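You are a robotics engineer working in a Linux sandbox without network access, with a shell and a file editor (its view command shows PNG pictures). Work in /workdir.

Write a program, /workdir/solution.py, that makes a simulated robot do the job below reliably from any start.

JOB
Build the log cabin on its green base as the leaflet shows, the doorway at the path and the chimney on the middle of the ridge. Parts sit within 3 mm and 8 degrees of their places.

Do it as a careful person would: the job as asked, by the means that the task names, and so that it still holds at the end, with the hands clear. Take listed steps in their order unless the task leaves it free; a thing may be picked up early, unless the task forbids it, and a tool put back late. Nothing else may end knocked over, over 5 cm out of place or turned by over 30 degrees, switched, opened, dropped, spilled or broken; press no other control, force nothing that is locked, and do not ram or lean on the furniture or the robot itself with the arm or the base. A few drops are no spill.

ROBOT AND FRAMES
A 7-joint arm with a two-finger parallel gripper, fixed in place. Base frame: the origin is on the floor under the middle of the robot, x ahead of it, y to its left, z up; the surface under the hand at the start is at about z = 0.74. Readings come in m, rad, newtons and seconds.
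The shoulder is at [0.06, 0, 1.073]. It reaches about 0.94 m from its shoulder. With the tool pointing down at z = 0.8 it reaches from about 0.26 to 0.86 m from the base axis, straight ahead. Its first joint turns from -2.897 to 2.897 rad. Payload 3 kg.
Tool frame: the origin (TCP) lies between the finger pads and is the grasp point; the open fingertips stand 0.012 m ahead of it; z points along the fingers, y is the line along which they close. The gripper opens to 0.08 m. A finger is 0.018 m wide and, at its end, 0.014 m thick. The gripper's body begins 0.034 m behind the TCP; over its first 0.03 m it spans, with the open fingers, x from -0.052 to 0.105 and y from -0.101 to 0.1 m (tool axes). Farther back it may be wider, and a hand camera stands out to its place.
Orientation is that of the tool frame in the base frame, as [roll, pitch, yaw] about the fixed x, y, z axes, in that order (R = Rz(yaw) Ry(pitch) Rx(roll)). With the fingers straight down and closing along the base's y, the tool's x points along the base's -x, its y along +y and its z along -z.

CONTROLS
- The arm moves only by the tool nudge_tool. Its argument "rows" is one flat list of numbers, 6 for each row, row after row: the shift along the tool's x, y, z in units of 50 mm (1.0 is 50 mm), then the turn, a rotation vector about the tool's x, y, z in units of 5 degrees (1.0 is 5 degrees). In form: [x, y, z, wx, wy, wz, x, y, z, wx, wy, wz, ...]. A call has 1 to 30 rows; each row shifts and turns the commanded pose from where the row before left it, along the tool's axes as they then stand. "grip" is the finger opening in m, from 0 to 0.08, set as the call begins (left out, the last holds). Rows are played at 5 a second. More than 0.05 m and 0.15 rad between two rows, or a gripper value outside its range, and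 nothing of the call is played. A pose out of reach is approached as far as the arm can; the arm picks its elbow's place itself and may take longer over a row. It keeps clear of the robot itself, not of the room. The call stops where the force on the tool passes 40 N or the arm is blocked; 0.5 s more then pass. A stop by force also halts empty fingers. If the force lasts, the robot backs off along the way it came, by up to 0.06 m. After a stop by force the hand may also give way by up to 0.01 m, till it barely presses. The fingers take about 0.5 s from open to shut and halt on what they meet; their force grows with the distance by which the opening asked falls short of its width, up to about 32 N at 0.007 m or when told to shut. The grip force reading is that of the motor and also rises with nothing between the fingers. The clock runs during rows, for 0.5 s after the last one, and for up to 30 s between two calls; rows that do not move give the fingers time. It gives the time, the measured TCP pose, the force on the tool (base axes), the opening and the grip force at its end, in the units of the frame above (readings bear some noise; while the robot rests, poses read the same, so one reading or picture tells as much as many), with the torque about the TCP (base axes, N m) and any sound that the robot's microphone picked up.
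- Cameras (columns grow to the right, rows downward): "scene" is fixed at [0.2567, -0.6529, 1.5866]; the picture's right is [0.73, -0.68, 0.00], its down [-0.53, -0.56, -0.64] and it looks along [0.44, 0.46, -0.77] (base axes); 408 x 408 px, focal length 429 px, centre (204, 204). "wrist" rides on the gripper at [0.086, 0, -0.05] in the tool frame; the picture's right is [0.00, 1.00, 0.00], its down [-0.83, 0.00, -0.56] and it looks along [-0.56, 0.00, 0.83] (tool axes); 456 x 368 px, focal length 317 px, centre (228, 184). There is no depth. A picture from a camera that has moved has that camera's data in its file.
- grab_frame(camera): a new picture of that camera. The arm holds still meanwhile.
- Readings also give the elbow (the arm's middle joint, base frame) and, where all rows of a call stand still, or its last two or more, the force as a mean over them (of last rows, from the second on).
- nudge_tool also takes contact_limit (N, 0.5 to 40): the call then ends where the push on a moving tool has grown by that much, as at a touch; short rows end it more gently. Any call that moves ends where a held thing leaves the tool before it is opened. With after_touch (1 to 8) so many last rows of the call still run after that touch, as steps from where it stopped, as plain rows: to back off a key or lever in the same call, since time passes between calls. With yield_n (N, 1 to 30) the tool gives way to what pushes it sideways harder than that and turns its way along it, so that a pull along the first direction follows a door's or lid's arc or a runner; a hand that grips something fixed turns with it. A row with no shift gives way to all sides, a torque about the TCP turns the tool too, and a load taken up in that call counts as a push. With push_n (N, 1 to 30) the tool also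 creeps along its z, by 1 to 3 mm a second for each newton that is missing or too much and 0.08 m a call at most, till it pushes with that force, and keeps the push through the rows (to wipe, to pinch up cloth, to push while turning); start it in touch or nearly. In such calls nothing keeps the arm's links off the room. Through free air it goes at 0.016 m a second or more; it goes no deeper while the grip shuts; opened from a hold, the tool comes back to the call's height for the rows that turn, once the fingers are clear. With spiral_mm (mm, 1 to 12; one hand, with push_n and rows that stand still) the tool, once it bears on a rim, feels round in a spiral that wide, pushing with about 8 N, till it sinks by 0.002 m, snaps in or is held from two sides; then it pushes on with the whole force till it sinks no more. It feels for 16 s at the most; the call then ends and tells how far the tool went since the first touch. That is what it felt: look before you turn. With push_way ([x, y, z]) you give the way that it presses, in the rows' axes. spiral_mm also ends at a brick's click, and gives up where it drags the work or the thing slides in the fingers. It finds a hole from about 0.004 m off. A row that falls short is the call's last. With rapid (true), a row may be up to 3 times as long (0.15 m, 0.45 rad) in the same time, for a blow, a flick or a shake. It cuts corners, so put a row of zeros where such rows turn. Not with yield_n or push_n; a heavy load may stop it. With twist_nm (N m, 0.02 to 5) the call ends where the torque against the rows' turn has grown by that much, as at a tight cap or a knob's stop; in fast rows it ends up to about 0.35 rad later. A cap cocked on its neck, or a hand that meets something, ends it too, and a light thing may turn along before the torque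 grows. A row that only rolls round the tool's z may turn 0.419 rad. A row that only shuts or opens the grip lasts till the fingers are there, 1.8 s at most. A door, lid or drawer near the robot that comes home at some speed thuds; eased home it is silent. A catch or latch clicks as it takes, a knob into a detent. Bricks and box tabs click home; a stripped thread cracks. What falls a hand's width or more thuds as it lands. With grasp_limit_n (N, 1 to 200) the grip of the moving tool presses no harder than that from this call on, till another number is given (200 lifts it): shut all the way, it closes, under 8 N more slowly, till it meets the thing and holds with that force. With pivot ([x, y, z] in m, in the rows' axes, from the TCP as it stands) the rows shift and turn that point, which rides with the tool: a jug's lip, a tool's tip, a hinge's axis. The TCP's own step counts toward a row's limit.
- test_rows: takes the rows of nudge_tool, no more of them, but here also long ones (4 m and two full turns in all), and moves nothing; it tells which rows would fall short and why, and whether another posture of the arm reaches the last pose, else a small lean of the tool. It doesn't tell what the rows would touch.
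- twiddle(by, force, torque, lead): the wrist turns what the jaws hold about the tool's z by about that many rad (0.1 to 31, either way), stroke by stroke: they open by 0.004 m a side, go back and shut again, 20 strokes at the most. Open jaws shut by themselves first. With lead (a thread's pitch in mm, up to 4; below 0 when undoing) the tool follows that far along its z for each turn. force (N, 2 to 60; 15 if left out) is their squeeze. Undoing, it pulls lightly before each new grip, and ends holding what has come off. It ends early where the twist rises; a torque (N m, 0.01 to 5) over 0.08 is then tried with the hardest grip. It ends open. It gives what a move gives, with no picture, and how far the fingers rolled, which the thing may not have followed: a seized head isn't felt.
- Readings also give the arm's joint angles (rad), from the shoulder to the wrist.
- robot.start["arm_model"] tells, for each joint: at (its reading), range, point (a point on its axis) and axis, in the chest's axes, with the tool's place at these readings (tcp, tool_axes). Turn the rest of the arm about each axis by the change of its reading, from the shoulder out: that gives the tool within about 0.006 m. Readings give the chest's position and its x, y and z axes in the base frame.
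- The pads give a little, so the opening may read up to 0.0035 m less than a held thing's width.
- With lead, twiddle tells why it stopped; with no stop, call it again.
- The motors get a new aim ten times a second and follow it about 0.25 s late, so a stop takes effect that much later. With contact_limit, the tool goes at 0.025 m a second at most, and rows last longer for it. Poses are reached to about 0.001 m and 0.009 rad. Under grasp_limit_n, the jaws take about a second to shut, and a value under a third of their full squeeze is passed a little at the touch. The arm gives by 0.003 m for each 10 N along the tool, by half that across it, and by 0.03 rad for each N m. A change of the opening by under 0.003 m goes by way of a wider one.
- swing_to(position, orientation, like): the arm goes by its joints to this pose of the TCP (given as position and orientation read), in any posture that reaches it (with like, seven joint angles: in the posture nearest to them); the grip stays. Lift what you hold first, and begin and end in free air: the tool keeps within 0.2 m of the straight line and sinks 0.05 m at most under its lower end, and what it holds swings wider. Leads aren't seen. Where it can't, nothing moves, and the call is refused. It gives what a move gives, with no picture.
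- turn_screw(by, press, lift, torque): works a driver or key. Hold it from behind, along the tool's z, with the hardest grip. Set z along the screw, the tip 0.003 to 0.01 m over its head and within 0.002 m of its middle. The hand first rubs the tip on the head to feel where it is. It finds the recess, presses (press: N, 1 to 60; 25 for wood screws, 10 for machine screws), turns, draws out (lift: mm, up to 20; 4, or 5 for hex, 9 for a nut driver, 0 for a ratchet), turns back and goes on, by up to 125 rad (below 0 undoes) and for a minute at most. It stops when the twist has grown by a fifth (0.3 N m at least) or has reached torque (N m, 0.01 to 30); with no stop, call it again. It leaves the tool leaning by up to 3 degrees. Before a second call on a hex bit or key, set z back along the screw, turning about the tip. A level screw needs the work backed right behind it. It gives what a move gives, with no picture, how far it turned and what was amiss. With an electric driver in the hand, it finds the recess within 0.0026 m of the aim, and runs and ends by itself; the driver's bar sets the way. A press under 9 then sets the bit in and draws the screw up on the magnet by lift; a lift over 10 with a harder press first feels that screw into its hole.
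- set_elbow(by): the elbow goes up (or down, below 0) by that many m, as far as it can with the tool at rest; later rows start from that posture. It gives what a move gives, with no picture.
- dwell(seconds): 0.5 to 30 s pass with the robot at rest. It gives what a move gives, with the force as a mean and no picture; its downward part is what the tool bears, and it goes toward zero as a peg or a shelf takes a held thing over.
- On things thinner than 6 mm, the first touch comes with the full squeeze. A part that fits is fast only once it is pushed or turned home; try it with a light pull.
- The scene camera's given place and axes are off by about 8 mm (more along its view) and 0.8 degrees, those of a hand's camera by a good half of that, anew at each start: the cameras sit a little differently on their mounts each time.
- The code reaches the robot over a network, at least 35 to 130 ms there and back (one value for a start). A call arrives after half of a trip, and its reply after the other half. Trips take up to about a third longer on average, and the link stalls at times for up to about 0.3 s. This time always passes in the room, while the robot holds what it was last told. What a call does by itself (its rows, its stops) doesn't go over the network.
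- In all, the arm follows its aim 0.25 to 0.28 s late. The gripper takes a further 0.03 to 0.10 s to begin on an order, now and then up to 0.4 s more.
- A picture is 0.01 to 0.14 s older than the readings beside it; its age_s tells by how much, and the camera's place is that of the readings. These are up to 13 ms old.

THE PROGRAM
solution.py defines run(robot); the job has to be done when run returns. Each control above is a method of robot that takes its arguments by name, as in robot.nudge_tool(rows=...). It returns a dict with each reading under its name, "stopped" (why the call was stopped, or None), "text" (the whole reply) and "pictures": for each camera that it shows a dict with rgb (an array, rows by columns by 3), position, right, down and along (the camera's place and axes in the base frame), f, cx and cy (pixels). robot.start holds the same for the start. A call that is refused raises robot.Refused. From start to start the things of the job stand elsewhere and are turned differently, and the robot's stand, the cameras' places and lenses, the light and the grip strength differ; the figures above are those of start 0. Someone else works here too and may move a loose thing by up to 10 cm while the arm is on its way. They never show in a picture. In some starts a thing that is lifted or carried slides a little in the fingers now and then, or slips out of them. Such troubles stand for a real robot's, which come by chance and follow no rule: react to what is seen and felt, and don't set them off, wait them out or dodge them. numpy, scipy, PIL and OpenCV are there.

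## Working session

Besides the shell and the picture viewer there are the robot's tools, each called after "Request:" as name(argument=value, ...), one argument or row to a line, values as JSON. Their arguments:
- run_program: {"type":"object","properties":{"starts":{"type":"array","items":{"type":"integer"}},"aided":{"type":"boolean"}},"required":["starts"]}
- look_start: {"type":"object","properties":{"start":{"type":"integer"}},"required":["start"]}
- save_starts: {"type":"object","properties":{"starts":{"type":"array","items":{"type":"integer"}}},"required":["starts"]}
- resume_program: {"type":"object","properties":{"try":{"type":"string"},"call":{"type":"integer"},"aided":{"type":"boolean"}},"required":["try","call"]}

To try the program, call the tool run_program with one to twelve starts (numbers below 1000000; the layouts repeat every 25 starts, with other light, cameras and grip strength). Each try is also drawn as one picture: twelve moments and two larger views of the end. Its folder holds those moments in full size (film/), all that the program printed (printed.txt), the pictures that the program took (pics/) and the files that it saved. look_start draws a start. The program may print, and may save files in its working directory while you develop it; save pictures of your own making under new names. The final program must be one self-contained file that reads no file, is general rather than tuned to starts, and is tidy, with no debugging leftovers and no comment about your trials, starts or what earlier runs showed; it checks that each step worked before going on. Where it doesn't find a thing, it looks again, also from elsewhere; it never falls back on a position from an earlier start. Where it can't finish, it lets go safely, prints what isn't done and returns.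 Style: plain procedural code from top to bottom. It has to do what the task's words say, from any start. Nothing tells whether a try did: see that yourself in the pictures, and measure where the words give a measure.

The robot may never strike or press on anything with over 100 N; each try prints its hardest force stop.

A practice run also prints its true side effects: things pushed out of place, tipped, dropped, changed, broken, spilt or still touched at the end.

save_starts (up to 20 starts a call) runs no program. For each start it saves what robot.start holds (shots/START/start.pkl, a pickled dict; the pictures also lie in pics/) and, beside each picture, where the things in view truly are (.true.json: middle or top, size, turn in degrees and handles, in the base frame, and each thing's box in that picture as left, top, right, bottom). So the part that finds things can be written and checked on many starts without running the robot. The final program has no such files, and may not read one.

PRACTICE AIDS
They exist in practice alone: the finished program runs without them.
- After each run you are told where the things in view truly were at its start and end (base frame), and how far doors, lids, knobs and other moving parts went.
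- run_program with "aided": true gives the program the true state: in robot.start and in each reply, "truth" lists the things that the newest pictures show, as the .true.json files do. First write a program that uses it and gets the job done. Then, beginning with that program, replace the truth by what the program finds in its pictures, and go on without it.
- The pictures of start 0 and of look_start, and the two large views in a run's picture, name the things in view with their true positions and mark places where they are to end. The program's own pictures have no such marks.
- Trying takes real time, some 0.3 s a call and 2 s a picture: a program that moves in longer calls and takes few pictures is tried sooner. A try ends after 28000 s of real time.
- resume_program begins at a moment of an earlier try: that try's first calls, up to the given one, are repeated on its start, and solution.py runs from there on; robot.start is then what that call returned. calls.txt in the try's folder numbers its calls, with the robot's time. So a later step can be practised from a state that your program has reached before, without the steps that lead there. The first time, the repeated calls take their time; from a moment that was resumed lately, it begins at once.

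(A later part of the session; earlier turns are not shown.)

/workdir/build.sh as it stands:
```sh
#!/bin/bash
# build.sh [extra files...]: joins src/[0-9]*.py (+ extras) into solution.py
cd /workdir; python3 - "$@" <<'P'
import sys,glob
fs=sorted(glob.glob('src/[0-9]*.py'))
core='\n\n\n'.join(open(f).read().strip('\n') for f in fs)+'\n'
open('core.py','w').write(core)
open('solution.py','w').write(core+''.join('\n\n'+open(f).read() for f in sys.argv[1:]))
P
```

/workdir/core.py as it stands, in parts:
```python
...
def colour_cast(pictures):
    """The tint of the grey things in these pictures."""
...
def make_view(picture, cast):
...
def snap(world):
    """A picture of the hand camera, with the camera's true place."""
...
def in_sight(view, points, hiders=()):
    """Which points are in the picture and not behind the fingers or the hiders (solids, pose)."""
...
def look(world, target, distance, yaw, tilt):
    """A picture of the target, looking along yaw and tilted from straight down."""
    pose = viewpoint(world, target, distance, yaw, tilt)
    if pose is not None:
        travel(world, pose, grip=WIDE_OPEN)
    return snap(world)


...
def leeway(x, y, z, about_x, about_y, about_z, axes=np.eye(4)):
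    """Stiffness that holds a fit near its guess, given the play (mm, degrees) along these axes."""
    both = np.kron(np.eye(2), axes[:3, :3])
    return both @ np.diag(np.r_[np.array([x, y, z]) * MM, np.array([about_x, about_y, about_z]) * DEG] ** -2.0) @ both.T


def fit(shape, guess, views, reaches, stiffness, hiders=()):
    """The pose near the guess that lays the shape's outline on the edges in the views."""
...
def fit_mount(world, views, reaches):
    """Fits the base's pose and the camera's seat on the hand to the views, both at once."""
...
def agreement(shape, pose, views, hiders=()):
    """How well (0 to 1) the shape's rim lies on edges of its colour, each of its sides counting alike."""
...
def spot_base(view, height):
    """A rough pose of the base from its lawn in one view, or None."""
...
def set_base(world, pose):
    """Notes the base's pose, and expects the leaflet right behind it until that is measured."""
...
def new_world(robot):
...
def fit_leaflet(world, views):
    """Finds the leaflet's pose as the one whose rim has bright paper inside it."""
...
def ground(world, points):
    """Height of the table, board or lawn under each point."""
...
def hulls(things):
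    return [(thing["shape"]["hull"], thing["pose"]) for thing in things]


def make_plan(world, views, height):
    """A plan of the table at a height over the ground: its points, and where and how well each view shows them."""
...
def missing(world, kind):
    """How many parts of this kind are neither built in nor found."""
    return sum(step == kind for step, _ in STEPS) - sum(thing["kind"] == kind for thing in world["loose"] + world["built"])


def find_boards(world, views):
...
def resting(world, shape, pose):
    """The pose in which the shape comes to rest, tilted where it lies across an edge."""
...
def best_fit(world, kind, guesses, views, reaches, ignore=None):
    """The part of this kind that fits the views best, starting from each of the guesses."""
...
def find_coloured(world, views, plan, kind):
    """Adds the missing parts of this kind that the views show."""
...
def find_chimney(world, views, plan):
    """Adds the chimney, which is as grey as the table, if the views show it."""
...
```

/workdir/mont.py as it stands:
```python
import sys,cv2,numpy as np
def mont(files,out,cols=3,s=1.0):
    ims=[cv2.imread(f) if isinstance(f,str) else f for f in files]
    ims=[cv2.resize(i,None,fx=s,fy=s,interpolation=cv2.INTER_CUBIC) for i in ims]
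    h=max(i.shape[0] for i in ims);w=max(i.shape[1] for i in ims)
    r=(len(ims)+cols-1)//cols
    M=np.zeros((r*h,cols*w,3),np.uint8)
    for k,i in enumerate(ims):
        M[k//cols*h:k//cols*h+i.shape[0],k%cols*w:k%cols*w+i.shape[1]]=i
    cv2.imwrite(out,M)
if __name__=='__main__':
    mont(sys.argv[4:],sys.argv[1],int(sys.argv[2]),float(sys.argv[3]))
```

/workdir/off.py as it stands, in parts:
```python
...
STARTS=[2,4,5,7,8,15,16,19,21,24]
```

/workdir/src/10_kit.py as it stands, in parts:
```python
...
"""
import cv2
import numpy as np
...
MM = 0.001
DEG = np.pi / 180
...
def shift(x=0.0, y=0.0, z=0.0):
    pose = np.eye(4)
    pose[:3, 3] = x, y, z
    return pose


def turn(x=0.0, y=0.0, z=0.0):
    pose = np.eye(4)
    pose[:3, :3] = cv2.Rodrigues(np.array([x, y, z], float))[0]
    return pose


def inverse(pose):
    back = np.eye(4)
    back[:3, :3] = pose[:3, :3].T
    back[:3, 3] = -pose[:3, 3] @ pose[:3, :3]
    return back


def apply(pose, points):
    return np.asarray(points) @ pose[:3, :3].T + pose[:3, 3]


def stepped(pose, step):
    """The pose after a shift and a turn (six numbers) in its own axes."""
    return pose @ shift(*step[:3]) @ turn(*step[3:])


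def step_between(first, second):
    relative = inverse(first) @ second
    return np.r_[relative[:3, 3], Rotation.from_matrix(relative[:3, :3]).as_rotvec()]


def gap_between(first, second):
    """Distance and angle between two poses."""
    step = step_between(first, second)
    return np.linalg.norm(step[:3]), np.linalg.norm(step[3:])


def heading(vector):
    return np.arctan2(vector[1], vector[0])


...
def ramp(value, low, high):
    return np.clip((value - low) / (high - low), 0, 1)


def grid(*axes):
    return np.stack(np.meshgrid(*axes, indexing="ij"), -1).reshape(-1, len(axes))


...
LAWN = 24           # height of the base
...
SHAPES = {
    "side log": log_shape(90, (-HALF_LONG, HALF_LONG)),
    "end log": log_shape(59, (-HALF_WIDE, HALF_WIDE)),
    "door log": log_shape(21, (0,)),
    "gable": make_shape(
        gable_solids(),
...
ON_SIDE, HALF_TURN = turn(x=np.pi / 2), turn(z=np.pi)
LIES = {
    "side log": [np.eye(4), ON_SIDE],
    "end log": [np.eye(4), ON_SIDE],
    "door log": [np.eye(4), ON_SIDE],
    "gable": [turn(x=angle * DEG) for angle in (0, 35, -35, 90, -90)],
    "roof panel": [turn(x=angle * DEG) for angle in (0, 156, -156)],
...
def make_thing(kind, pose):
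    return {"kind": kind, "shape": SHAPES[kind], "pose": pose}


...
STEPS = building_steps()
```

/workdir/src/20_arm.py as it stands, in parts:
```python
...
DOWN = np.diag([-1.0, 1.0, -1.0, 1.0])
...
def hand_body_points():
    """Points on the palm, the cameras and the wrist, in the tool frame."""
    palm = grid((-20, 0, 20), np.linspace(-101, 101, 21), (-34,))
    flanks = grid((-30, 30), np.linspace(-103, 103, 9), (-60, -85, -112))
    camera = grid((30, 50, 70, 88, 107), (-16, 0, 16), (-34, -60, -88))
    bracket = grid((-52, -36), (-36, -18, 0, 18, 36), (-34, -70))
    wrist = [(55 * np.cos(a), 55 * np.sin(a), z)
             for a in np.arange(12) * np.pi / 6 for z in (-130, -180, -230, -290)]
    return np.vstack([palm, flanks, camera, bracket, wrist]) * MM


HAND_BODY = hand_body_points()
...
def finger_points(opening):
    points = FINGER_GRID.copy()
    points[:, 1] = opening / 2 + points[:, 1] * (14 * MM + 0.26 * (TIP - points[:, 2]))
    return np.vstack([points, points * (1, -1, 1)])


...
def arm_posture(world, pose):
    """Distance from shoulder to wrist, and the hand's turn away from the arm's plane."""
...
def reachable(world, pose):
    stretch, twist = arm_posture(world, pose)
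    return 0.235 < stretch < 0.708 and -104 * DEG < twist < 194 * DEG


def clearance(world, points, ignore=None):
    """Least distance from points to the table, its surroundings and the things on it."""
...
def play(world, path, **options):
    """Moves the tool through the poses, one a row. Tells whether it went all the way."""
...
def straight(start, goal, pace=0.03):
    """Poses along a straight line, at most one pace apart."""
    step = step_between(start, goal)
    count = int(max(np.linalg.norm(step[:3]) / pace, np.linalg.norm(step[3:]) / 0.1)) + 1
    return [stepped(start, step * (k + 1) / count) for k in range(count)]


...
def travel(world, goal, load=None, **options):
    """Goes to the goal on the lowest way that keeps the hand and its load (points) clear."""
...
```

```bash
cd /workdir
python3 - <<'E'
p='/workdir/src/20_arm.py';s=open(p).read()
s=s.replace('''    palm = grid((-20, 0, 20), np.linspace(-101, 101, 21), (-34,))
''','''    palm = [(x, y, min(-34, 11 - abs(y) / 2)) for x in (-20, 0, 20) for y in np.linspace(-101, 101, 21)]
''')
s=s.replace('''    camera = grid((30, 50, 70, 88, 107), (-16, 0, 16), (-34, -60, -88))
    bracket = grid((-52, -36), (-36, -18, 0, 18, 36), (-34, -70))
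''','''    camera = [(x, y, z) for x, z in ((35, -34), (52, -34), (70, -36), (88, -44), (106, -59), (106, -88))
              for y in (-16, 0, 16)]
    bracket = [(x, y, z) for x, z in ((-36, -36), (-53, -45), (-53, -70)) for y in (-36, -18, 0, 18, 36)]
''')
s+='''

def steer(world, goal, points, tolerance):
    """Corrects the aim until these points of the tool frame stand where the goal puts them."""
    for _ in range(8):
        errors = (apply(world["tool"], points) - apply(goal, points)) * (1, 1, 0.5)
        if np.linalg.norm(errors, axis=1).max() < tolerance:
            break
        if not play(world, [stepped(world["aim"], 0.6 * step_between(world["tool"], goal))]):
            return False
    return True


def slide(world, way, pace, **options):
    """Shifts the aim in a straight line."""
    return play(world, straight(world["aim"], shift(*way) @ world["aim"], pace), **options)


def set_grip(world, opening):
    play(world, [world["aim"]] * 4, grip=opening)
    return world["reading"]["gripper_width"]
'''
open(p,'w').write(s)
E
cat > src/55_survey.py <<'E'
def find_parts(world, views):
    """Adds the missing parts that the views show."""
    plan = make_plan(world, views, 10 * MM)
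    for kind in ("roof panel", "gable", "side log", "end log", "door log"):
        if missing(world, kind):
            find_coloured(world, views, plan, kind)
    if missing(world, "chimney"):
        find_chimney(world, views, plan)


def all_found(world):
    return not any(missing(world, kind) for kind in LIES)


def survey(world, yaw, distance):
    """Pictures of the whole table."""
    bench = world["leaflet"]["pose"]
    places = ((-0.1, 0.14), (-0.1, 0.38), (-0.24, 0.28), (-0.4, 0.38), (-0.4, 0.14), (-0.4, -0.14),
              (-0.4, -0.42), (-0.24, -0.34), (-0.1, -0.42), (-0.1, -0.14))
    return [look(world, apply(bench, (x, y, 0)), distance, heading(bench[:3, 0]) + yaw, 14 * DEG) for x, y in places]


def search(world, place):
    """Looks for the missing parts, first round the place, then all over the table."""
    place = np.r_[place[:2], world["table"]]
    views = []
    for yaw, distance in ((0, 0.32), (70, 0.36), (-70, 0.36), (160, 0.4)):
        if len(views) > 1 and all_found(world):
            return
        views.append(look(world, place, distance, heading(place) + yaw * DEG, 12 * DEG))
        if len(views) > 1:
            recheck(world, views)
            find_parts(world, views)
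    for yaw, distance in ((0, 0.36), (90, 0.3)):
        if not all_found(world):
            views = survey(world, yaw * DEG, distance)
            recheck(world, views)
            find_parts(world, views)


def recheck(world, views):
    """Forgets the loose parts that are no longer where the views should show them."""
    for part in list(world["loose"]):
        hiders = hulls(thing for thing in [world["base"]] + world["loose"] + world["built"] if thing is not part)
        corners = apply(part["pose"], part["shape"]["corners"])
        showing = [view for view in views if in_sight(view, corners, hiders).mean() > 0.7]
        if showing:
            fresh = best_fit(world, part["kind"], [part["pose"]], showing, (4, 2), part)
            if fresh["score"] < 0.35:
                print("   gone", part["kind"], part["pose"][:3, 3], fresh["score"])
                forget(world, part)


def forget(world, part):
    world["loose"] = [thing for thing in world["loose"] if thing is not part]
E
cat > src/60_plan.py <<'E'
# ---------------------------------------------------------------- choosing grasps

HOVER = 50 * MM     # the hand takes its close look from this far back
PITCHES = (0, 10, -10, 20, -20, 30, -30, 40, -40, 45, -45, 50, -50)


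def grasps(kind, frame, width, centres, depths, pitches=PITCHES, cost=0.0):
    """Tool poses on a part. The fingers close along the frame's y; the first centre and depth are the best."""
    found = []
    for centre, depth, pitch in product(centres, depths, pitches):
        pose = shift(*np.array(centre) * MM) @ frame @ turn(y=pitch * DEG) @ shift(z=depth * MM) @ DOWN
        if apply(inverse(pose), SHAPES[kind]["corners"])[:, 2].min() > -29 * MM:
            found.append({"pose": pose, "width": width * MM,
                          "cost": cost + np.linalg.norm(np.subtract(centre, centres[0])) / 25
                          + abs(depth - depths[0]) / 4 + abs(pitch) / 15})
    return found


def along(*offsets, z=0):
    return [(x, 0, z) for x in offsets]


UPRIGHT, BY_ENDS = np.eye(4), turn(z=np.pi / 2)
GRASPS = {
    "side log": grasps("side log", UPRIGHT, 14, along(-15, 0, -30, 15, -45, 30, 45, 52, 80), (7, 9.5, 12))
    + grasps("side log", ON_SIDE, 19, along(-15, 0, -30, 15, -45, 30, 45, 52), (8, 11, 14)),
    "end log": grasps("end log", UPRIGHT, 14, along(0, -10, 10, -20, 20, 35, 50), (7, 9.5, 12))
    + grasps("end log", ON_SIDE, 19, along(0, -10, 10, -20, 22), (8, 11, 14)),
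    "door log": grasps("door log", BY_ENDS, 42, along(0), (8, 10.5, 13), PITCHES + (55, 60))
    + grasps("door log", UPRIGHT, 14, along(0, -12, 12), (7, 9.5, 12), cost=2)
    + grasps("door log", ON_SIDE, 19, along(-14, 14), (8, 11, 14), cost=2),
    "gable": grasps("gable", UPRIGHT, 14, along(0, z=2) + along(-20, 20, z=-6) + along(-40, 40, z=-12), (7, 12)),
    "roof panel": grasps("roof panel", UPRIGHT, 13, along(-26, -10, -45, 10, 30, 50, z=5), (7.5, 10, 12.5)),
    "chimney": grasps("chimney", BY_ENDS, 27, along(0, z=14), (4, 7), PITCHES + (55, 60))
    + grasps("chimney", UPRIGHT, 30, along(0, z=14), (4, 7), PITCHES + (55, 60), cost=1),
}


def lean(pose):
    """Angle between the fingers and straight down."""
    return np.arccos(np.clip(-pose[2, 2], -1, 1))


def hand_fits(world, pose, opening, part):
    """Whether the hand can come to this pose and leave it again."""
    way = [pose @ shift(z=-back) for back in (0, HOVER / 2, HOVER)]
    return (lean(pose) < 58 * DEG and all(reachable(world, step) for step in way)
            and all(clearance(world, apply(step, finger_points(opening)), part) > 1.4 * MM
                    and clearance(world, apply(step, HAND_BODY), part) > 4 * MM for step in way))


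def best_access(world, part, poses, grasp, gaps):
    """The easiest way to have the grasp on the part at one of the poses: cost, pose and opening."""
    options = [(np.inf, None, None)]
    for pose in (pose @ alike for pose in poses for alike in part["shape"]["alike"]):
        stretch, twist = arm_posture(world, pose @ grasp["pose"])
        cost = ramp(stretch, 0.67, 0.71) + ramp(abs(twist - 45 * DEG), 90 * DEG, 150 * DEG)
        for rank, gap in enumerate(gaps):
            if cost + 0.5 * rank < options[-1][0] and hand_fits(world, pose @ grasp["pose"], grasp["width"] + gap, part):
                options.append((cost + 0.5 * rank, pose, grasp["width"] + gap))
    return options[-1]


def best_move(world, parts, goals, choices):
    """The easiest way to bring one of the parts to one of the goals with one of the grasps, or None."""
    best, least = None, np.inf
    for grasp in sorted(choices, key=lambda grasp: grasp["cost"]):
        if grasp["cost"] >= least:
            break
        for part in parts:
            taking, start, opening = best_access(world, part, [part["pose"]], grasp, (20 * MM, 12 * MM, 7 * MM))
            if grasp["cost"] + taking < least:
                leaving, goal, release = best_access(world, part, goals, grasp, (8 * MM,))
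                if grasp["cost"] + taking + leaving < least:
                    least = grasp["cost"] + taking + leaving
                    best = {"part": part, "grasp": grasp, "start": start, "opening": opening,
                            "goal": goal, "release": release}
    return best


def free_spots(world, part):
    """Level places with room for the part and the hand, the best first."""
    spots = apply(world["leaflet"]["pose"], grid(np.arange(-0.46, -0.14, 0.02), np.arange(-0.42, 0.38, 0.02), (0,)))
    spots[:, 2] = ground(world, spots)
    others = np.vstack([apply(thing["pose"], thing["shape"]["samples"][::9, 0])
                        for thing in [world["base"]] + world["loose"] if thing is not part])
    room = np.linalg.norm(spots[:, None, :2] - others[:, :2], axis=2).min(1) - part["shape"]["radius"]
    for angle in np.arange(12) * np.pi / 6:
        rim = spots + apply(turn(z=angle), (part["shape"]["radius"] + 10 * MM, 0, 0))
        room[ground(world, rim) != spots[:, 2]] -= 0.1
    costs = (-np.minimum(room, 0.1) + 0.05 * np.linalg.norm(spots - part["pose"][:3, 3], axis=1)
             + 0.3 * np.maximum(abs(np.linalg.norm(spots[:, :2], axis=1) - 0.58) - 0.08, 0))
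    chosen = []
    for spot in spots[np.argsort(costs)]:
        if len(chosen) < 4 and all(np.linalg.norm(spot - other) > 0.08 for other in chosen):
            chosen.append(spot)
    return chosen


def poses_at(spot, shape, lie):
    """The shape resting on the spot in this lie, turned every way."""
    rise = -apply(lie, shape["corners"])[:, 2].min()
    return [shift(*spot + (0, 0, rise)) @ turn(z=heading(spot) + yaw * DEG) @ lie for yaw in range(0, 360, 30)]


def plan_move(world, kind, goal):
    """The next move for a step: straight to the goal, or else to a free spot for a better grasp."""
    parts = [part for part in world["loose"] if part["kind"] == kind]
    steady = [grasp for grasp in GRASPS[kind] if lean(grasp["pose"]) < 21 * DEG]
    move = best_move(world, parts, [goal], steady)
    if move:
        return dict(move, final=True)
    for lie in (np.eye(4), turn(y=np.pi / 2), ON_SIDE):
        for part in parts:
            for spot in free_spots(world, part):
                move = best_move(world, [part], poses_at(spot, part["shape"], lie), GRASPS[kind])
                if move:
                    return dict(move, final=False)
    return None
E
cat > src/70_move.py <<'E'
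# ---------------------------------------------------------------- moving a part

def upward(pose):
    """The steepest way up that runs along the finger pads."""
    way = np.array([0, 0, 1.0]) - pose[2, 1] * pose[:3, 1]
    return way / np.linalg.norm(way)


def other_lies(world, part):
    """The part's pose and the others that it could be mistaken for."""
    pose, shape = part["pose"], part["shape"]
    guesses = [pose, resting(world, shape, pose)]
    if part["kind"] == "chimney":
        return guesses + [resting(world, shape, pose @ BY_ENDS)]
    level = shift(*pose[:3, 3]) @ turn(z=heading(pose[:3, 0]))
    return guesses + [level, resting(world, shape, pose @ ON_SIDE)]


def holding(world, move):
    return abs(world["reading"]["gripper_width"] + 1.5 * MM - move["grasp"]["width"]) < 3 * MM


def pick_up(world, move):
    """Takes a close look at the part and grips it. Gives its pose in the tool frame, or None."""
    part, grasp = move["part"], move["grasp"]["pose"]
    part["pose"] = move["start"]
    travel(world, part["pose"] @ grasp @ shift(z=-HOVER), grip=move["opening"])
    views = [snap(world)]
    part.update(best_fit(world, part["kind"], other_lies(world, part), views, (16, 10, 6, 4, 2), part))
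    debug(world, "hover", views[0], part, move["start"])
    distance, angle = gap_between(move["start"], part["pose"])
    if part["score"] < 0.4:
        forget(world, part)
        return None
    if distance > 5 * MM or angle > 8 * DEG:
        return None
    ready = part["pose"] @ grasp @ shift(z=-22 * MM)
    play(world, straight(world["aim"], ready, 15 * MM) + [ready])
    steer(world, ready, finger_points(move["opening"]), 1.2 * MM)
    arrived = slide(world, ready[:3, 2] * 22 * MM, 3 * MM, contact_limit=5)
    views.append(snap(world))
    before = part["pose"]
    part.update(best_fit(world, part["kind"], [part["pose"]], views, (6, 4, 2), part))
    debug(world, "down", views[1], part, before, agreement(part["shape"], part["pose"], views[1:]), step_between(part["pose"] @ grasp, world["tool"]) / U, arrived)
    if arrived and agreement(part["shape"], part["pose"], views[1:]) > 0.15:
        set_grip(world, 0)
        print("   width", world["reading"]["gripper_width"], world["reading"]["grip_force"], world["reading"]["wrist_force"])
        if holding(world, move):
            forget(world, part)
            return inverse(stepped(grasp, step_between(part["pose"] @ grasp, world["tool"]) * (1, 0, 1, 0, 1, 0)))
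        set_grip(world, move["opening"])
    slide(world, -ready[:3, 2] * HOVER, 10 * MM)
    return None


def measure_hold(world, part, hold):
    """The pose of the held part in the tool frame, as a new picture shows it."""
    view = snap(world)
    guess = world["tool"] @ hold
    pose = fit(part["shape"], guess, [view], (20, 12, 7, 4, 2), leeway(2, 0.3, 1, 0.1, 1.5, 0.2, inverse(hold)))
    debug(world, "hold", view, dict(part, pose=pose, scores=agreement(part["shape"], pose, [view])), guess,
          step_between(np.eye(4), inverse(world["tool"]) @ pose @ inverse(hold)) / U)
    return hold


def put_down(world, move, hold):
    """Carries the held part to its goal and seats it there. Tells whether that worked."""
    part, goal = move["part"], move["goal"]
    load = apply(hold, part["shape"]["samples"][::5, 0])
    up = upward(goal @ inverse(hold))
    slide(world, upward(world["aim"]) * 25 * MM, 8 * MM)
    measure_hold(world, part, hold)
    travel(world, shift(*up * 25 * MM) @ goal @ inverse(hold), load)
    if not holding(world, move):
        return False
    for x, y in ((0, 0), (0, 0), (1, 0), (-1, 0), (0, 1), (0, -1), (1, 1), (-1, -1), (1, -1), (-1, 1)):
        hold = measure_hold(world, part, hold)
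        seat = goal @ shift(x * MM, y * MM) @ inverse(hold)
        ready = shift(*up * 7 * MM) @ seat
        play(world, straight(world["aim"], ready, 5 * MM) + [ready])
        steer(world, ready, load, 0.6 * MM)
        print("   ready", step_between(goal, world["tool"] @ hold) / U, world["reading"]["wrist_force"])
        slide(world, -up * 10 * MM, MM, contact_limit=4)
        print("   seat ", step_between(goal, world["tool"] @ hold) / U, world["reading"]["wrist_force"], world["reading"]["ft_torque"], (world["reading"]["stopped"] or "")[:60])
        if not holding(world, move):
            return False
        if (world["tool"] - seat)[:3, 3] @ up < 1.8 * MM:
            break
        slide(world, up * 4 * MM, 4 * MM)
    part["pose"] = world["tool"] @ hold
    set_grip(world, move["release"])
    slide(world, -world["aim"][:3, 2] * HOVER, 10 * MM)
    view = snap(world)
    debug(world, "placed", view, best_fit(world, part["kind"], [goal], [view], (4, 3, 2)), goal)
    world["built" if move["final"] else "loose"].append(part)
    return True


def build_step(world, kind, goal):
    for _ in range(8):
        move = plan_move(world, kind, goal)
        if move is None:
            return False
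        print(kind, "t", world["reading"]["clock"], "from", move["start"][:3, 3] / MM, "grasp", move["grasp"]["pose"][:3, 3] / MM, round(lean(move["grasp"]["pose"]) / DEG), move["opening"], move["final"])
        hold = pick_up(world, move)
        if hold is not None and put_down(world, move, hold) and move["final"]:
            return True
        if missing(world, kind):
            search(world, world["tool"][:3, 3])
    return False
E
cat > src/80_run.py <<'E'
# ---------------------------------------------------------------- the job

def find_base(world):
    """Finds the base, and on it the camera's true seat on the hand. Tells whether that worked."""
    picture = world["robot"].start["pictures"]["scene"]
    height = world["table"] + LAWN * MM
    set_base(world, spot_base(make_view(picture, colour_cast([picture["rgb"]])), height))
    away = heading(world["leaflet"]["pose"][:3, 0])
    views = [look(world, world["base"]["pose"][:3, 3], 0.38, away, 20 * DEG)]
    set_base(world, fit(SHAPES["base"], spot_base(views[0], height), views, (10, 6, 3), leeway(30, 30, 0.1, 0.01, 0.01, 10)))
    for ahead, distance, yaw, tilt in ((0, 0.25, 80, 28), (-0.06, 0.15, 170, 22), (0.06, 0.15, 20, 46),
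                                       (0, 0.25, -80, 28), (-0.06, 0.15, 0, 10)):
        target = world["base"]["pose"][:3, 3] + ahead * world["leaflet"]["pose"][:3, 0]
        views.append(look(world, target, distance, away + yaw * DEG, tilt * DEG))
        fit_mount(world, views, (16, 10, 6, 3, 2))
    set_base(world, world["base"]["pose"])
    return views


def run(robot):
    world = new_world(robot)
    base_views = find_base(world)
    views = survey(world, 0, 0.36)
    fit_leaflet(world, base_views + views)
    find_boards(world, views)
    find_parts(world, views)
    if not all_found(world):
        search(world, world["base"]["pose"][:3, 3])
    print("found", len(world["loose"]), "mount", step_between(np.eye(4), world["mount"]) / U, world["base"]["pose"][:3, 3] / MM)
    for kind, place in STEPS:
        if not build_step(world, kind, world["base"]["pose"] @ place):
            print("Not done:", kind)
            break
    finish(world)
E
cat > x_dbg.py <<'E'
import pickle
U=np.repeat([MM,DEG],3)
np.set_printoptions(precision=2,suppress=True,linewidth=200)
DBG=[]
def slim(v): return {k:v[k] for k in ('rgb','nominal','camera','f','centre','tool','fingers')}
def lite(t): return {k:t[k] for k in t if k!='shape' or t['kind']=='board'}
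def debug(w,tag,view,part,ref,*more):
    print('  ',len(DBG),tag,step_between(ref,part['pose'])/U,np.round(part.get('scores',0),2),*[np.round(m,2) for m in more])
    DBG.append(0)
    with open('dbg.pkl','ab') as f: pickle.dump(dict(tag=tag,view=slim(view),part=lite(part),ref=ref,cast=w['cast'],mount=w['mount'],base=w['base']['pose'],leaflet=w['leaflet']['pose'],built=[lite(t) for t in w['built']],loose=[lite(t) for t in w['loose']],boards=w['boards'] if len(DBG)==1 else None,clock=w['reading']['clock']),f)
def finish(w):
    b=w['base']['pose'];away=heading(w['leaflet']['pose'][:3,0])
    for yaw in (60,-60):
        v=look(w,apply(b,(0,0,.05)),.24,away+yaw*DEG,58*DEG)
        debug(w,'end',v,w['built'][-1],w['built'][-1]['pose'])
E
sed -i 's/^import cv2/from itertools import product\n\nimport cv2/' src/10_kit.py; ./build.sh x_dbg.py
cat > tmp/t6.py <<'E'
import sys; sys.path.insert(0,'/workdir')
from off import *
W=pickle.load(open('tmp/W.pkl','rb'));L=pickle.load(open('tmp/L.pkl','rb'))
print({k:len(v) for k,v in GRASPS.items()})
for s in STARTS:
    w,C,S=load(s);w['leaflet'],w['boards']=W[s];w['loose']=L[s]
    find_parts(w,S);out=[];t=time.time()
    for kind,place in STEPS:
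        for k in range(4):
            m=plan_move(w,kind,w['base']['pose']@place)
            if m is None: out.append(kind+' NONE');p=[p for p in w['loose'] if p['kind']==kind];p and forget(w,p[0]);break
            out.append('%s%d/%d/%d%s'%(kind[0],m['grasp']['pose'][0,3]/MM,round(lean(m['grasp']['pose'])/DEG),round(m['opening']/MM),'' if m['final'] else '*'))
            m['part']['pose']=m['goal']
            if m['final']: forget(w,m['part']);break
        w['built'].append(make_thing(kind,w['base']['pose']@place))
    print(s,' '.join(out),round(time.time()-t,1))
E
python3 tmp/t6.py
```

```text
{'side log': 286, 'end log': 284, 'door log': 240, 'gable': 88, 'roof panel': 92, 'chimney': 60}
   chim 0.17 [ 462.9  -429.15  754.86] 0.8867708583855713
2 d0/0/62 d0/0/62 e0/0/34 s-15/0/34 s-15/0/34 d0/0/62 d0/50/62* d23/90/39* d9/50/34* d0/0/62 e0/0/34 s-15/0/34 s-15/0/34 e10/0/26 e0/0/34 s-15/0/34 s-15/0/34 g0/0/34 gable NONE r-26/0/33 r-26/0/33 c0/40/47* c0/0/47 7.6
   chim 0.15 [ 930.68 -694.68  762.11] 0.3525373538724127
   chim 0.116 [ 768.29 -682.04  755.19] 0.4391589237047015
   chim 0.076 [ 502.92 -399.82  771.46] 0.8171224378111803
4 d0/0/62 d0/0/62 e0/0/34 s-15/0/34 s-15/0/34 d0/0/62 d0/0/54 e0/0/34 s-15/0/34 s-15/0/34 e-10/0/34 e0/0/26 s-15/0/34 s-15/0/34 g0/0/26 g0/0/34 r-26/0/33 roof panel NONE c0/0/47 0.6
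   chim 0.242 [ 486.68 -514.63  754.01] 0.9126514547013332
5 d0/0/62 d0/0/62 e0/0/34 s-15/0/34 s-15/0/34 d0/0/62 d14/10/34 e0/0/34 s-15/0/34 s-15/0/34 e0/0/26 e0/0/34 s45/0/21 s-15/0/34 g0/0/26 g0/0/34 r-26/0/33 r-27/10/33 c0/45/47* c0/0/47 0.8
   chim 0.188 [ 454.59 -475.07  754.35] 0.9485212331724322
7 d0/0/62 d0/0/62 e0/0/34 s-15/0/34 s-15/0/34 d0/0/62 d0/0/62 e0/0/34 s-15/0/34 s-15/0/26 e0/0/34 e0/0/34 s-15/0/34 s-16/10/34 g0/0/34 g-22/20/34 r-26/0/33 r-26/0/33 c0/40/47* c0/0/47 0.4
   chim 0.112 [ 449.28 -451.13  762.33] 0.8520595753607106
8 d0/0/62 d0/0/62 e0/0/34 s-15/0/34 s-15/0/34 d-14/10/34 d-14/10/34 e0/0/34 s-15/0/34 s-15/0/34 e0/0/34 e0/0/26 s-15/0/21 s-15/0/34 g0/0/26 g0/0/34 r-26/0/33 r-26/0/33 c0/0/47 0.8
   chim 0.132 [ 420.5  -270.73  763.23] 0.9182063561815585
15 d0/0/62 d0/0/62 e0/0/34 s-15/0/34 s-15/0/34 d0/0/62 d-14/10/26 e0/0/34 s-15/0/34 s-15/0/34 e0/0/26 e-24/30/34* e0/0/34 s-15/0/34 s-17/20/34 g0/0/26 g-24/20/34 r-26/0/33 r-26/0/33 c0/0/47 1.9
   chim 0.199 [ 490.09 -393.98  754.15] 0.8867139143488904
16 d0/0/62 d0/0/62 e0/0/34 s-15/0/34 s-15/0/34 d0/0/62 d0/20/62 e0/0/34 s-15/0/34 s-15/0/34 e0/0/34 e-10/0/34 s-15/0/34 side log NONE g0/0/21 g0/0/34 r-26/0/33 r-26/0/33 c0/45/47* c0/0/47 1.9
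   chim 0.126 [1214.12  217.57  755.21] 0.0
   chim 0.064 [685.56 156.93 772.14] 0.6556987729170796
   chim 0.055 [1145.75  167.45  761.97] 0.0
   chim 0.053 [1062.3   130.23  761.85] 0.30292112398073184
   chim 0.035 [579.56 726.56 761.81] 0.5072978246984715
   chim 0.028 [238.02 566.42 755.77] 0.38320236339846264
19 d0/0/62 d0/0/62 e0/0/34 s-15/0/34 s-15/0/34 d0/0/62 d0/10/62 e0/0/34 s-15/0/34 s82/10/21* s-15/0/34 e0/0/34 e0/0/34 s-15/0/34 s86/40/34* s-15/0/34 g0/0/34 gable NONE r-26/0/33 r-28/20/33 chimney NONE 1.8
   chim 0.102 [ 806.76 -571.67  754.68] 0.4808003285490392
   chim 0.082 [ 420.56 -438.13  761.8 ] 0.9280912350712819
21 d0/0/62 d0/0/62 e0/0/34 s-15/0/34 s-15/0/34 d0/0/62 d14/10/34 e0/0/34 s-15/0/34 s-15/0/34 e0/0/34 e0/0/26 s-15/0/34 s-16/10/34 g0/0/26 g-1/10/34 r-26/0/33 r-28/20/33 c0/0/47 0.5
   chim 0.169 [1135.28  255.02  755.24] 0.3525971684901483
   chim 0.07 [1119.95  232.64  755.13] 0.44739935565525507
   chim 0.062 [1029.4   167.62  761.9 ] 0.3049084229427977
   chim 0.059 [671.49 170.67 771.56] 0.8296153140903852
24 d0/0/62 d0/0/62 e0/0/34 s-15/0/34 s-15/0/34 d0/0/62 d0/0/62 e0/0/34 s-15/0/34 s-15/0/34 e0/0/34 e0/0/26 s-17/20/34 side log NONE g0/0/26 gable NONE r-26/0/33 roof panel NONE c0/0/47 2.6
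```

Request:
run_program(
  starts=[0,1,3,7],
)

```text
start 0: the program crashed; ended at 71 s after 38 calls; force stops 0; side effects: none; picture: runs/013_start0/film.png
truly, at the start (base frame, m): cabin base middle [0.694, -0.036, 0.757], turned -92.0 degrees; side wall log middle [0.648, 0.264, 0.759], turned -91.0 degrees; side wall log middle [0.693, 0.264, 0.759], turned -91.0 degrees; side wall log middle [0.738, 0.263, 0.759], turned -91.0 degrees; side wall log middle [0.858, 0.253, 0.755], turned 35.0 degrees; end wall log middle [0.5, -0.203, 0.75], turned 102.0 degrees; door log middle [0.619, 0.124, 0.759], turned 0.0 degrees; end wall log middle [0.602, -0.229, 0.759], turned -90.0 degrees; door log middle [0.699, 0.12, 0.759], turned -91.0 degrees; end wall log middle [0.647, -0.229, 0.759], turned -90.0 degrees; door log middle [0.753, 0.129, 0.759], turned 56.0 degrees; end wall log middle [0.692, -0.229, 0.759], turned -90.0 degrees; cabin gable middle [0.737, -0.229, 0.77], turned -90.0 degrees; roof panel middle [0.601, -0.373, 0.76], turned 174.0 degrees; cabin gable middle [0.843, -0.334, 0.767], turned 0.0 degrees; roof panel middle [0.646, -0.476, 0.76], turned -6.0 degrees
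truly, at the end (base frame, m): cabin base middle [0.694, -0.036, 0.757], turned -92.0 degrees; side wall log middle [0.533, 0.307, 0.758], turned -108.0 degrees; side wall log middle [0.603, 0.265, 0.759], turned -91.0 degrees; side wall log middle [0.648, 0.264, 0.759], turned -91.0 degrees; side wall log middle [0.858, 0.253, 0.755], turned 35.0 degrees; door log middle [0.566, 0.156, 0.759], turned 115.0 degrees; end wall log middle [0.5, -0.203, 0.75], turned 102.0 degrees; door log middle [0.619, 0.124, 0.759], turned 0.0 degrees; end wall log middle [0.602, -0.229, 0.759], turned -90.0 degrees; door log middle [0.699, 0.12, 0.759], turned -91.0 degrees; end wall log middle [0.647, -0.229, 0.759], turned -90.0 degrees; door log middle [0.753, 0.129, 0.759], turned 56.0 degrees; end wall log middle [0.692, -0.229, 0.759], turned -90.0 degrees; cabin gable middle [0.737, -0.229, 0.77], turned -90.0 degrees; roof panel middle [0.601, -0.373, 0.76], turned 174.0 degrees; cabin gable middle [0.843, -0.334, 0.767], turned 0.0 degrees
   chim 0.141 [ 953.87 -629.76  752.96] 0.3108578575750119
   chim 0.122 [ 830.   -627.76  754.74] 0.6554666064982002
   chim 0.121 [ 489.67 -470.58  762.37] 0.8771356127706764
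found 19 mount [-3.13  4.1   2.39  0.05  0.31  0.07] [709.19 -36.22 764.24]
door log t 46.5 from [618.71 123.83 758.77] grasp [0. 0. 8.] 0 0.062 True
   0 hover [-0.36  0.45 -0.23  0.    0.11  1.04] [0.8 0.8 0.8 0.6]
Traceback (most recent call last):
  File "solution.py", line 1234, in run
    if not build_step(world, kind, world["base"]["pose"] @ place):
           ~~~~~~~~~~^^^^^^^^^^^^^^^^^^^^^^^^^^^^^^^^^^^^^^^^^^^^
  File "solution.py", line 1196, in build_step
    hold = pick_up(world, move)
  File "solution.py", line 1135, in pick_up
    debug(world, "down", views[1], part, before, agreement(part["shape"], part["pose"], views[1:]), step_between(part["pose"] @ grasp, world["tool"]) / U, arrived)
    ~~~~~^^^^^^^^^^^^^^^^^^^^^^^^^^^^^^^^^^^^^^^^^^^^^^^^^^^^^^^^^^^^^^^^^^^^^^^^^^^^^^^^^^^^^^^^^^^^^^^^^^^^^^^^^^^^^^^^^^^^^^^^^^^^^^^^^^^^^^^^^^^^^^^^^^^^^^^^^^
  File "solution.py", line 1247, in debug
    print('  ',len(DBG),tag,step_between(ref,part['pose'])/U,np.round(part.get('scores',0),2),*[np.round(m,2) for m in more])
                                                                                                ~~~~~~~~^^^^^
numpy._core._exceptions._UFuncOutputCastingError: Cannot cast ufunc 'multiply' output from dtype('float64') to dtype('bool') with casting rule 'same_kind'

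start 1: the program crashed; ended at 66 s after 37 calls; force stops 0; side effects: none; picture: runs/013_start1/film.png
truly, at the start (base frame, m): cabin base middle [0.67, 0.015, 0.757], turned -90.0 degrees; side wall log middle [0.395, 0.274, 0.75], turned 83.0 degrees; side wall log middle [0.593, 0.328, 0.759], turned -89.0 degrees; side wall log middle [0.638, 0.328, 0.759], turned -89.0 degrees; side wall log middle [0.683, 0.329, 0.759], turned -89.0 degrees; side wall log middle [0.728, 0.329, 0.759], turned -89.0 degrees; side wall log middle [0.773, 0.33, 0.759], turned -89.0 degrees; door log middle [0.47, 0.124, 0.75], turned 148.0 degrees; end wall log middle [0.46, -0.095, 0.75], turned 69.0 degrees; door log middle [0.622, 0.161, 0.759], turned -31.0 degrees; end wall log middle [0.603, -0.179, 0.759], turned -90.0 degrees; door log middle [0.677, 0.159, 0.759], turned -70.0 degrees; end wall log middle [0.648, -0.179, 0.759], turned -90.0 degrees; door log middle [0.733, 0.159, 0.759], turned -165.0 degrees; end wall log middle [0.693, -0.179, 0.759], turned -90.0 degrees; cabin gable middle [0.412, -0.241, 0.762], turned 97.0 degrees
truly, at the end (base frame, m): cabin base middle [0.67, 0.015, 0.757], turned -90.0 degrees; side wall log middle [0.593, 0.328, 0.759], turned -89.0 degrees; side wall log middle [0.638, 0.328, 0.759], turned -89.0 degrees; side wall log middle [0.683, 0.329, 0.759], turned -89.0 degrees; side wall log middle [0.728, 0.329, 0.759], turned -89.0 degrees; side wall log middle [0.773, 0.33, 0.759], turned -89.0 degrees; door log middle [0.47, 0.124, 0.75], turned 148.0 degrees; end wall log middle [0.46, -0.095, 0.75], turned 69.0 degrees; door log middle [0.622, 0.161, 0.759], turned -31.0 degrees; end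 wall log middle [0.603, -0.179, 0.759], turned -90.0 degrees; door log middle [0.677, 0.159, 0.759], turned -70.0 degrees; end wall log middle [0.648, -0.179, 0.759], turned -90.0 degrees; end wall log middle [0.693, -0.179, 0.759], turned -90.0 degrees; cabin gable middle [0.412, -0.241, 0.762], turned 97.0 degrees; roof panel middle [0.694, -0.309, 0.76], turned 0.0 degrees; cabin gable middle [0.784, -0.237, 0.77], turned 170.0 degrees
   chim 0.102 [ 492.82 -391.81  762.58] 0.928022970901093
found 19 mount [-4.51 -3.03  5.43  0.56 -0.39 -0.44] [685.02  15.58 764.19]
door log t 46.8 from [677.8  159.03 758.19] grasp [0. 0. 8.] 0 0.062 True
   0 hover [-0.21 -0.25  0.73  0.01  0.09 -1.04] [0.81 0.57 0.81 0.62]
Traceback (most recent call last):
  File "solution.py", line 1234, in run
    if not build_step(world, kind, world["base"]["pose"] @ place):
           ~~~~~~~~~~^^^^^^^^^^^^^^^^^^^^^^^^^^^^^^^^^^^^^^^^^^^^
  File "solution.py", line 1196, in build_step
    hold = pick_up(world, move)
  File "solution.py", line 1135, in pick_up
    debug(world, "down", views[1], part, before, agreement(part["shape"], part["pose"], views[1:]), step_between(part["pose"] @ grasp, world["tool"]) / U, arrived)
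    ~~~~~^^^^^^^^^^^^^^^^^^^^^^^^^^^^^^^^^^^^^^^^^^^^^^^^^^^^^^^^^^^^^^^^^^^^^^^^^^^^^^^^^^^^^^^^^^^^^^^^^^^^^^^^^^^^^^^^^^^^^^^^^^^^^^^^^^^^^^^^^^^^^^^^^^^^^^^^^^
  File "solution.py", line 1247, in debug
    print('  ',len(DBG),tag,step_between(ref,part['pose'])/U,np.round(part.get('scores',0),2),*[np.round(m,2) for m in more])
                                                                                                ~~~~~~~~^^^^^
numpy._core._exceptions._UFuncOutputCastingError: Cannot cast ufunc 'multiply' output from dtype('float64') to dtype('bool') with casting rule 'same_kind'

start 3: the program crashed; ended at 67 s after 37 calls; force stops 0; side effects: none; picture: runs/013_start3/film.png
truly, at the start (base frame, m): cabin base middle [0.688, -0.037, 0.757], turned -84.0 degrees; side wall log middle [0.488, 0.258, 0.756], turned 174.0 degrees; side wall log middle [0.6, 0.275, 0.759], turned -92.0 degrees; side wall log middle [0.645, 0.274, 0.759], turned -92.0 degrees; side wall log middle [0.69, 0.273, 0.759], turned -92.0 degrees; side wall log middle [0.735, 0.272, 0.759], turned -92.0 degrees; side wall log middle [0.78, 0.27, 0.759], turned -92.0 degrees; door log middle [0.48, 0.146, 0.75], turned 78.0 degrees; end wall log middle [0.558, -0.229, 0.759], turned -90.0 degrees; door log middle [0.603, 0.119, 0.759], turned -141.0 degrees; end wall log middle [0.602, -0.25, 0.759], turned 96.0 degrees; door log middle [0.695, 0.129, 0.759], turned -92.0 degrees; end wall log middle [0.648, -0.229, 0.759], turned -90.0 degrees; door log middle [0.757, 0.127, 0.759], turned -92.0 degrees; end wall log middle [0.693, -0.229, 0.759], turned -90.0 degrees; cabin gable middle [0.466, -0.186, 0.762], turned -68.0 degrees
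truly, at the end (base frame, m): cabin base middle [0.688, -0.037, 0.757], turned -84.0 degrees; side wall log middle [0.488, 0.258, 0.756], turned 174.0 degrees; side wall log middle [0.6, 0.275, 0.759], turned -92.0 degrees; side wall log middle [0.645, 0.274, 0.759], turned -92.0 degrees; side wall log middle [0.69, 0.273, 0.759], turned -92.0 degrees; side wall log middle [0.735, 0.272, 0.759], turned -92.0 degrees; side wall log middle [0.78, 0.27, 0.759], turned -92.0 degrees; door log middle [0.48, 0.146, 0.75], turned 78.0 degrees; door log middle [0.603, 0.119, 0.759], turned -141.0 degrees; door log middle [0.695, 0.129, 0.759], turned -92.0 degrees; end wall log middle [0.648, -0.229, 0.759], turned -90.0 degrees; door log middle [0.757, 0.127, 0.759], turned -92.0 degrees; end wall log middle [0.693, -0.229, 0.759], turned -90.0 degrees; roof panel middle [0.765, -0.37, 0.758], turned 177.0 degrees; cabin gable middle [0.783, -0.229, 0.77], turned -90.0 degrees; roof panel middle [0.694, -0.453, 0.76], turned 0.0 degrees
   chim 0.149 [ 464.34 -299.99  762.46] 0.8734224858945105
found 19 mount [-0.24  2.9   1.44  0.59  0.03 -0.28] [702.85 -35.21 764.55]
door log t 46.4 from [757.12 127.35 759.28] grasp [0. 0. 8.] 0 0.062 True
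   0 hover [ 0.39  0.16 -0.31  0.27 -0.93 -1.35] [0.78 0.78 0.79 0.5 ]
Traceback (most recent call last):
  File "solution.py", line 1234, in run
    if not build_step(world, kind, world["base"]["pose"] @ place):
           ~~~~~~~~~~^^^^^^^^^^^^^^^^^^^^^^^^^^^^^^^^^^^^^^^^^^^^
  File "solution.py", line 1196, in build_step
    hold = pick_up(world, move)
  File "solution.py", line 1135, in pick_up
    debug(world, "down", views[1], part, before, agreement(part["shape"], part["pose"], views[1:]), step_between(part["pose"] @ grasp, world["tool"]) / U, arrived)
    ~~~~~^^^^^^^^^^^^^^^^^^^^^^^^^^^^^^^^^^^^^^^^^^^^^^^^^^^^^^^^^^^^^^^^^^^^^^^^^^^^^^^^^^^^^^^^^^^^^^^^^^^^^^^^^^^^^^^^^^^^^^^^^^^^^^^^^^^^^^^^^^^^^^^^^^^^^^^^^^
  File "solution.py", line 1247, in debug
    print('  ',len(DBG),tag,step_between(ref,part['pose'])/U,np.round(part.get('scores',0),2),*[np.round(m,2) for m in more])
                                                                                                ~~~~~~~~^^^^^
numpy._core._exceptions._UFuncOutputCastingError: Cannot cast ufunc 'multiply' output from dtype('float64') to dtype('bool') with casting rule 'same_kind'

start 7: the program crashed; ended at 202 s after 83 calls; force stops 0; side effects: none; picture: runs/013_start7/film.png
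truly, at the start (base frame, m): cabin base middle [0.608, -0.089, 0.757], turned -86.0 degrees; side wall log middle [0.478, 0.237, 0.758], turned 118.0 degrees; side wall log middle [0.552, 0.218, 0.759], turned -91.0 degrees; side wall log middle [0.597, 0.217, 0.759], turned -91.0 degrees; side wall log middle [0.639, 0.248, 0.759], turned -97.0 degrees; side wall log middle [0.687, 0.216, 0.759], turned -91.0 degrees; side wall log middle [0.796, 0.258, 0.755], turned 45.0 degrees; door log middle [0.493, 0.102, 0.759], turned 31.0 degrees; end wall log middle [0.507, -0.279, 0.759], turned -90.0 degrees; door log middle [0.573, 0.058, 0.759], turned 144.0 degrees; end wall log middle [0.552, -0.279, 0.759], turned -90.0 degrees; door log middle [0.632, 0.086, 0.759], turned -101.0 degrees; end wall log middle [0.597, -0.279, 0.759], turned -90.0 degrees; door log middle [0.694, 0.058, 0.759], turned -91.0 degrees; end wall log middle [0.642, -0.279, 0.759], turned -90.0 degrees; cabin gable middle [0.416, -0.269, 0.762], turned 90.0 degrees
truly, at the end (base frame, m): cabin base middle [0.554, -0.099, 0.757], turned -86.0 degrees; side wall log middle [0.478, 0.237, 0.758], turned 118.0 degrees; side wall log middle [0.552, 0.218, 0.759], turned -91.0 degrees; side wall log middle [0.597, 0.217, 0.759], turned -91.0 degrees; side wall log middle [0.639, 0.248, 0.759], turned -97.0 degrees; side wall log middle [0.687, 0.216, 0.759], turned -91.0 degrees; side wall log middle [0.796, 0.258, 0.755], turned 45.0 degrees; door log middle [0.493, 0.102, 0.759], turned 31.0 degrees; end wall log middle [0.507, -0.279, 0.759], turned -90.0 degrees; door log middle [0.573, 0.058, 0.759], turned 144.0 degrees; end wall log middle [0.552, -0.279, 0.759], turned -90.0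 degrees; door log middle [0.632, 0.086, 0.759], turned -101.0 degrees; end wall log middle [0.597, -0.279, 0.759], turned -90.0 degrees; door log middle [0.694, 0.058, 0.759], turned -91.0 degrees; end wall log middle [0.642, -0.279, 0.759], turned -90.0 degrees; cabin gable middle [0.416, -0.269, 0.762], turned 90.0 degrees
   miss end log [0.64 0.28 0.76] [0.32 0.26]
   miss end log [ 0.64 -0.28  0.76] [0.34 0.19]
   miss end log [0.6  0.25 0.75] [0.29 0.24]
   miss end log [0.55 0.25 0.75] [0.33 0.29]
   miss end log [0.63 0.25 0.76] [0.34 0.23]
   miss end log [ 0.55 -0.28  0.76] [0.39 0.25]
   miss door log [0.6  0.29 0.75] [0.33 0.28]
   miss door log [0.65 0.32 0.75] [0.36 0.29]
   miss door log [0.64 0.29 0.75] [0.23 0.24]
   miss door log [ 0.64 -0.24  0.75] [0.31 0.24]
   miss door log [0.55 0.29 0.75] [0.32 0.27]
   miss door log [0.68 0.29 0.76] [0.33 0.25]
   chim 0.125 [ 465.02 -473.93  752.45] 0.4260643797647913
   chim 0.113 [ 930.   -683.95  758.24] 0.7712393106891847
   gone end log [ 0.6  -0.27  0.76] 0.23078428941959706
   miss roof panel [ 0.55 -0.56  0.75] [0.28 0.21 0.17]
   miss roof panel [ 0.66 -0.43  0.76] [0.43 0.21 0.26]
   miss roof panel [ 0.67 -0.46  0.76] [0.1  0.12 0.09]
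   miss roof panel [ 0.61 -0.51  0.76] [0.05 0.13 0.08]
   miss roof panel [ 0.61 -0.51  0.76] [0.07 0.1  0.09]
   miss roof panel [ 0.63 -0.49  0.76] [0.05 0.09 0.1 ]
   miss side log [0.59 0.21 0.75] [0.3  0.22]
   miss side log [0.55 0.21 0.76] [0.37 0.2 ]
   miss side log [0.64 0.25 0.75] [0.43 0.24]
   miss side log [ 0.66 -0.42  0.76] [0.24 0.13]
   miss side log [0.47 0.24 0.75] [0.31 0.22]
   miss side log [ 0.64 -0.29  0.76] [0.12 0.08]
   miss end log [0.63 0.22 0.75] [0.32 0.25]
   miss end log [ 0.64 -0.28  0.75] [0.41 0.24]
   miss end log [0.64 0.25 0.75] [0.34 0.23]
   miss end log [0.59 0.25 0.75] [0.29 0.21]
   miss end log [ 0.69 -0.41  0.75] [0.27 0.19]
   miss end log [0.55 0.18 0.76] [0.3  0.23]
   miss door log [ 0.64 -0.24  0.75] [0.31 0.29]
   miss door log [0.64 0.26 0.75] [0.33 0.26]
   miss door log [0.64 0.25 0.75] [0.26 0.24]
   miss door log [ 0.59 -0.25  0.76] [0.29 0.24]
   miss door log [0.64 0.23 0.75] [0.28 0.21]
   miss door log [0.59 0.26 0.75] [0.26 0.19]
found 7 mount [-0.3  -3.13 -0.33 -0.33 -0.58 -2.74] [622.5  -87.76 760.77]
Not done: door log
Traceback (most recent call last):
  File "solution.py", line 1237, in run
    finish(world)
    ~~~~~~^^^^^^^
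  File "solution.py", line 1254, in finish
    debug(w,'end',v,w['built'][-1],w['built'][-1]['pose'])
                    ~~~~~~~~~~^^^^
IndexError: list index out of range
```

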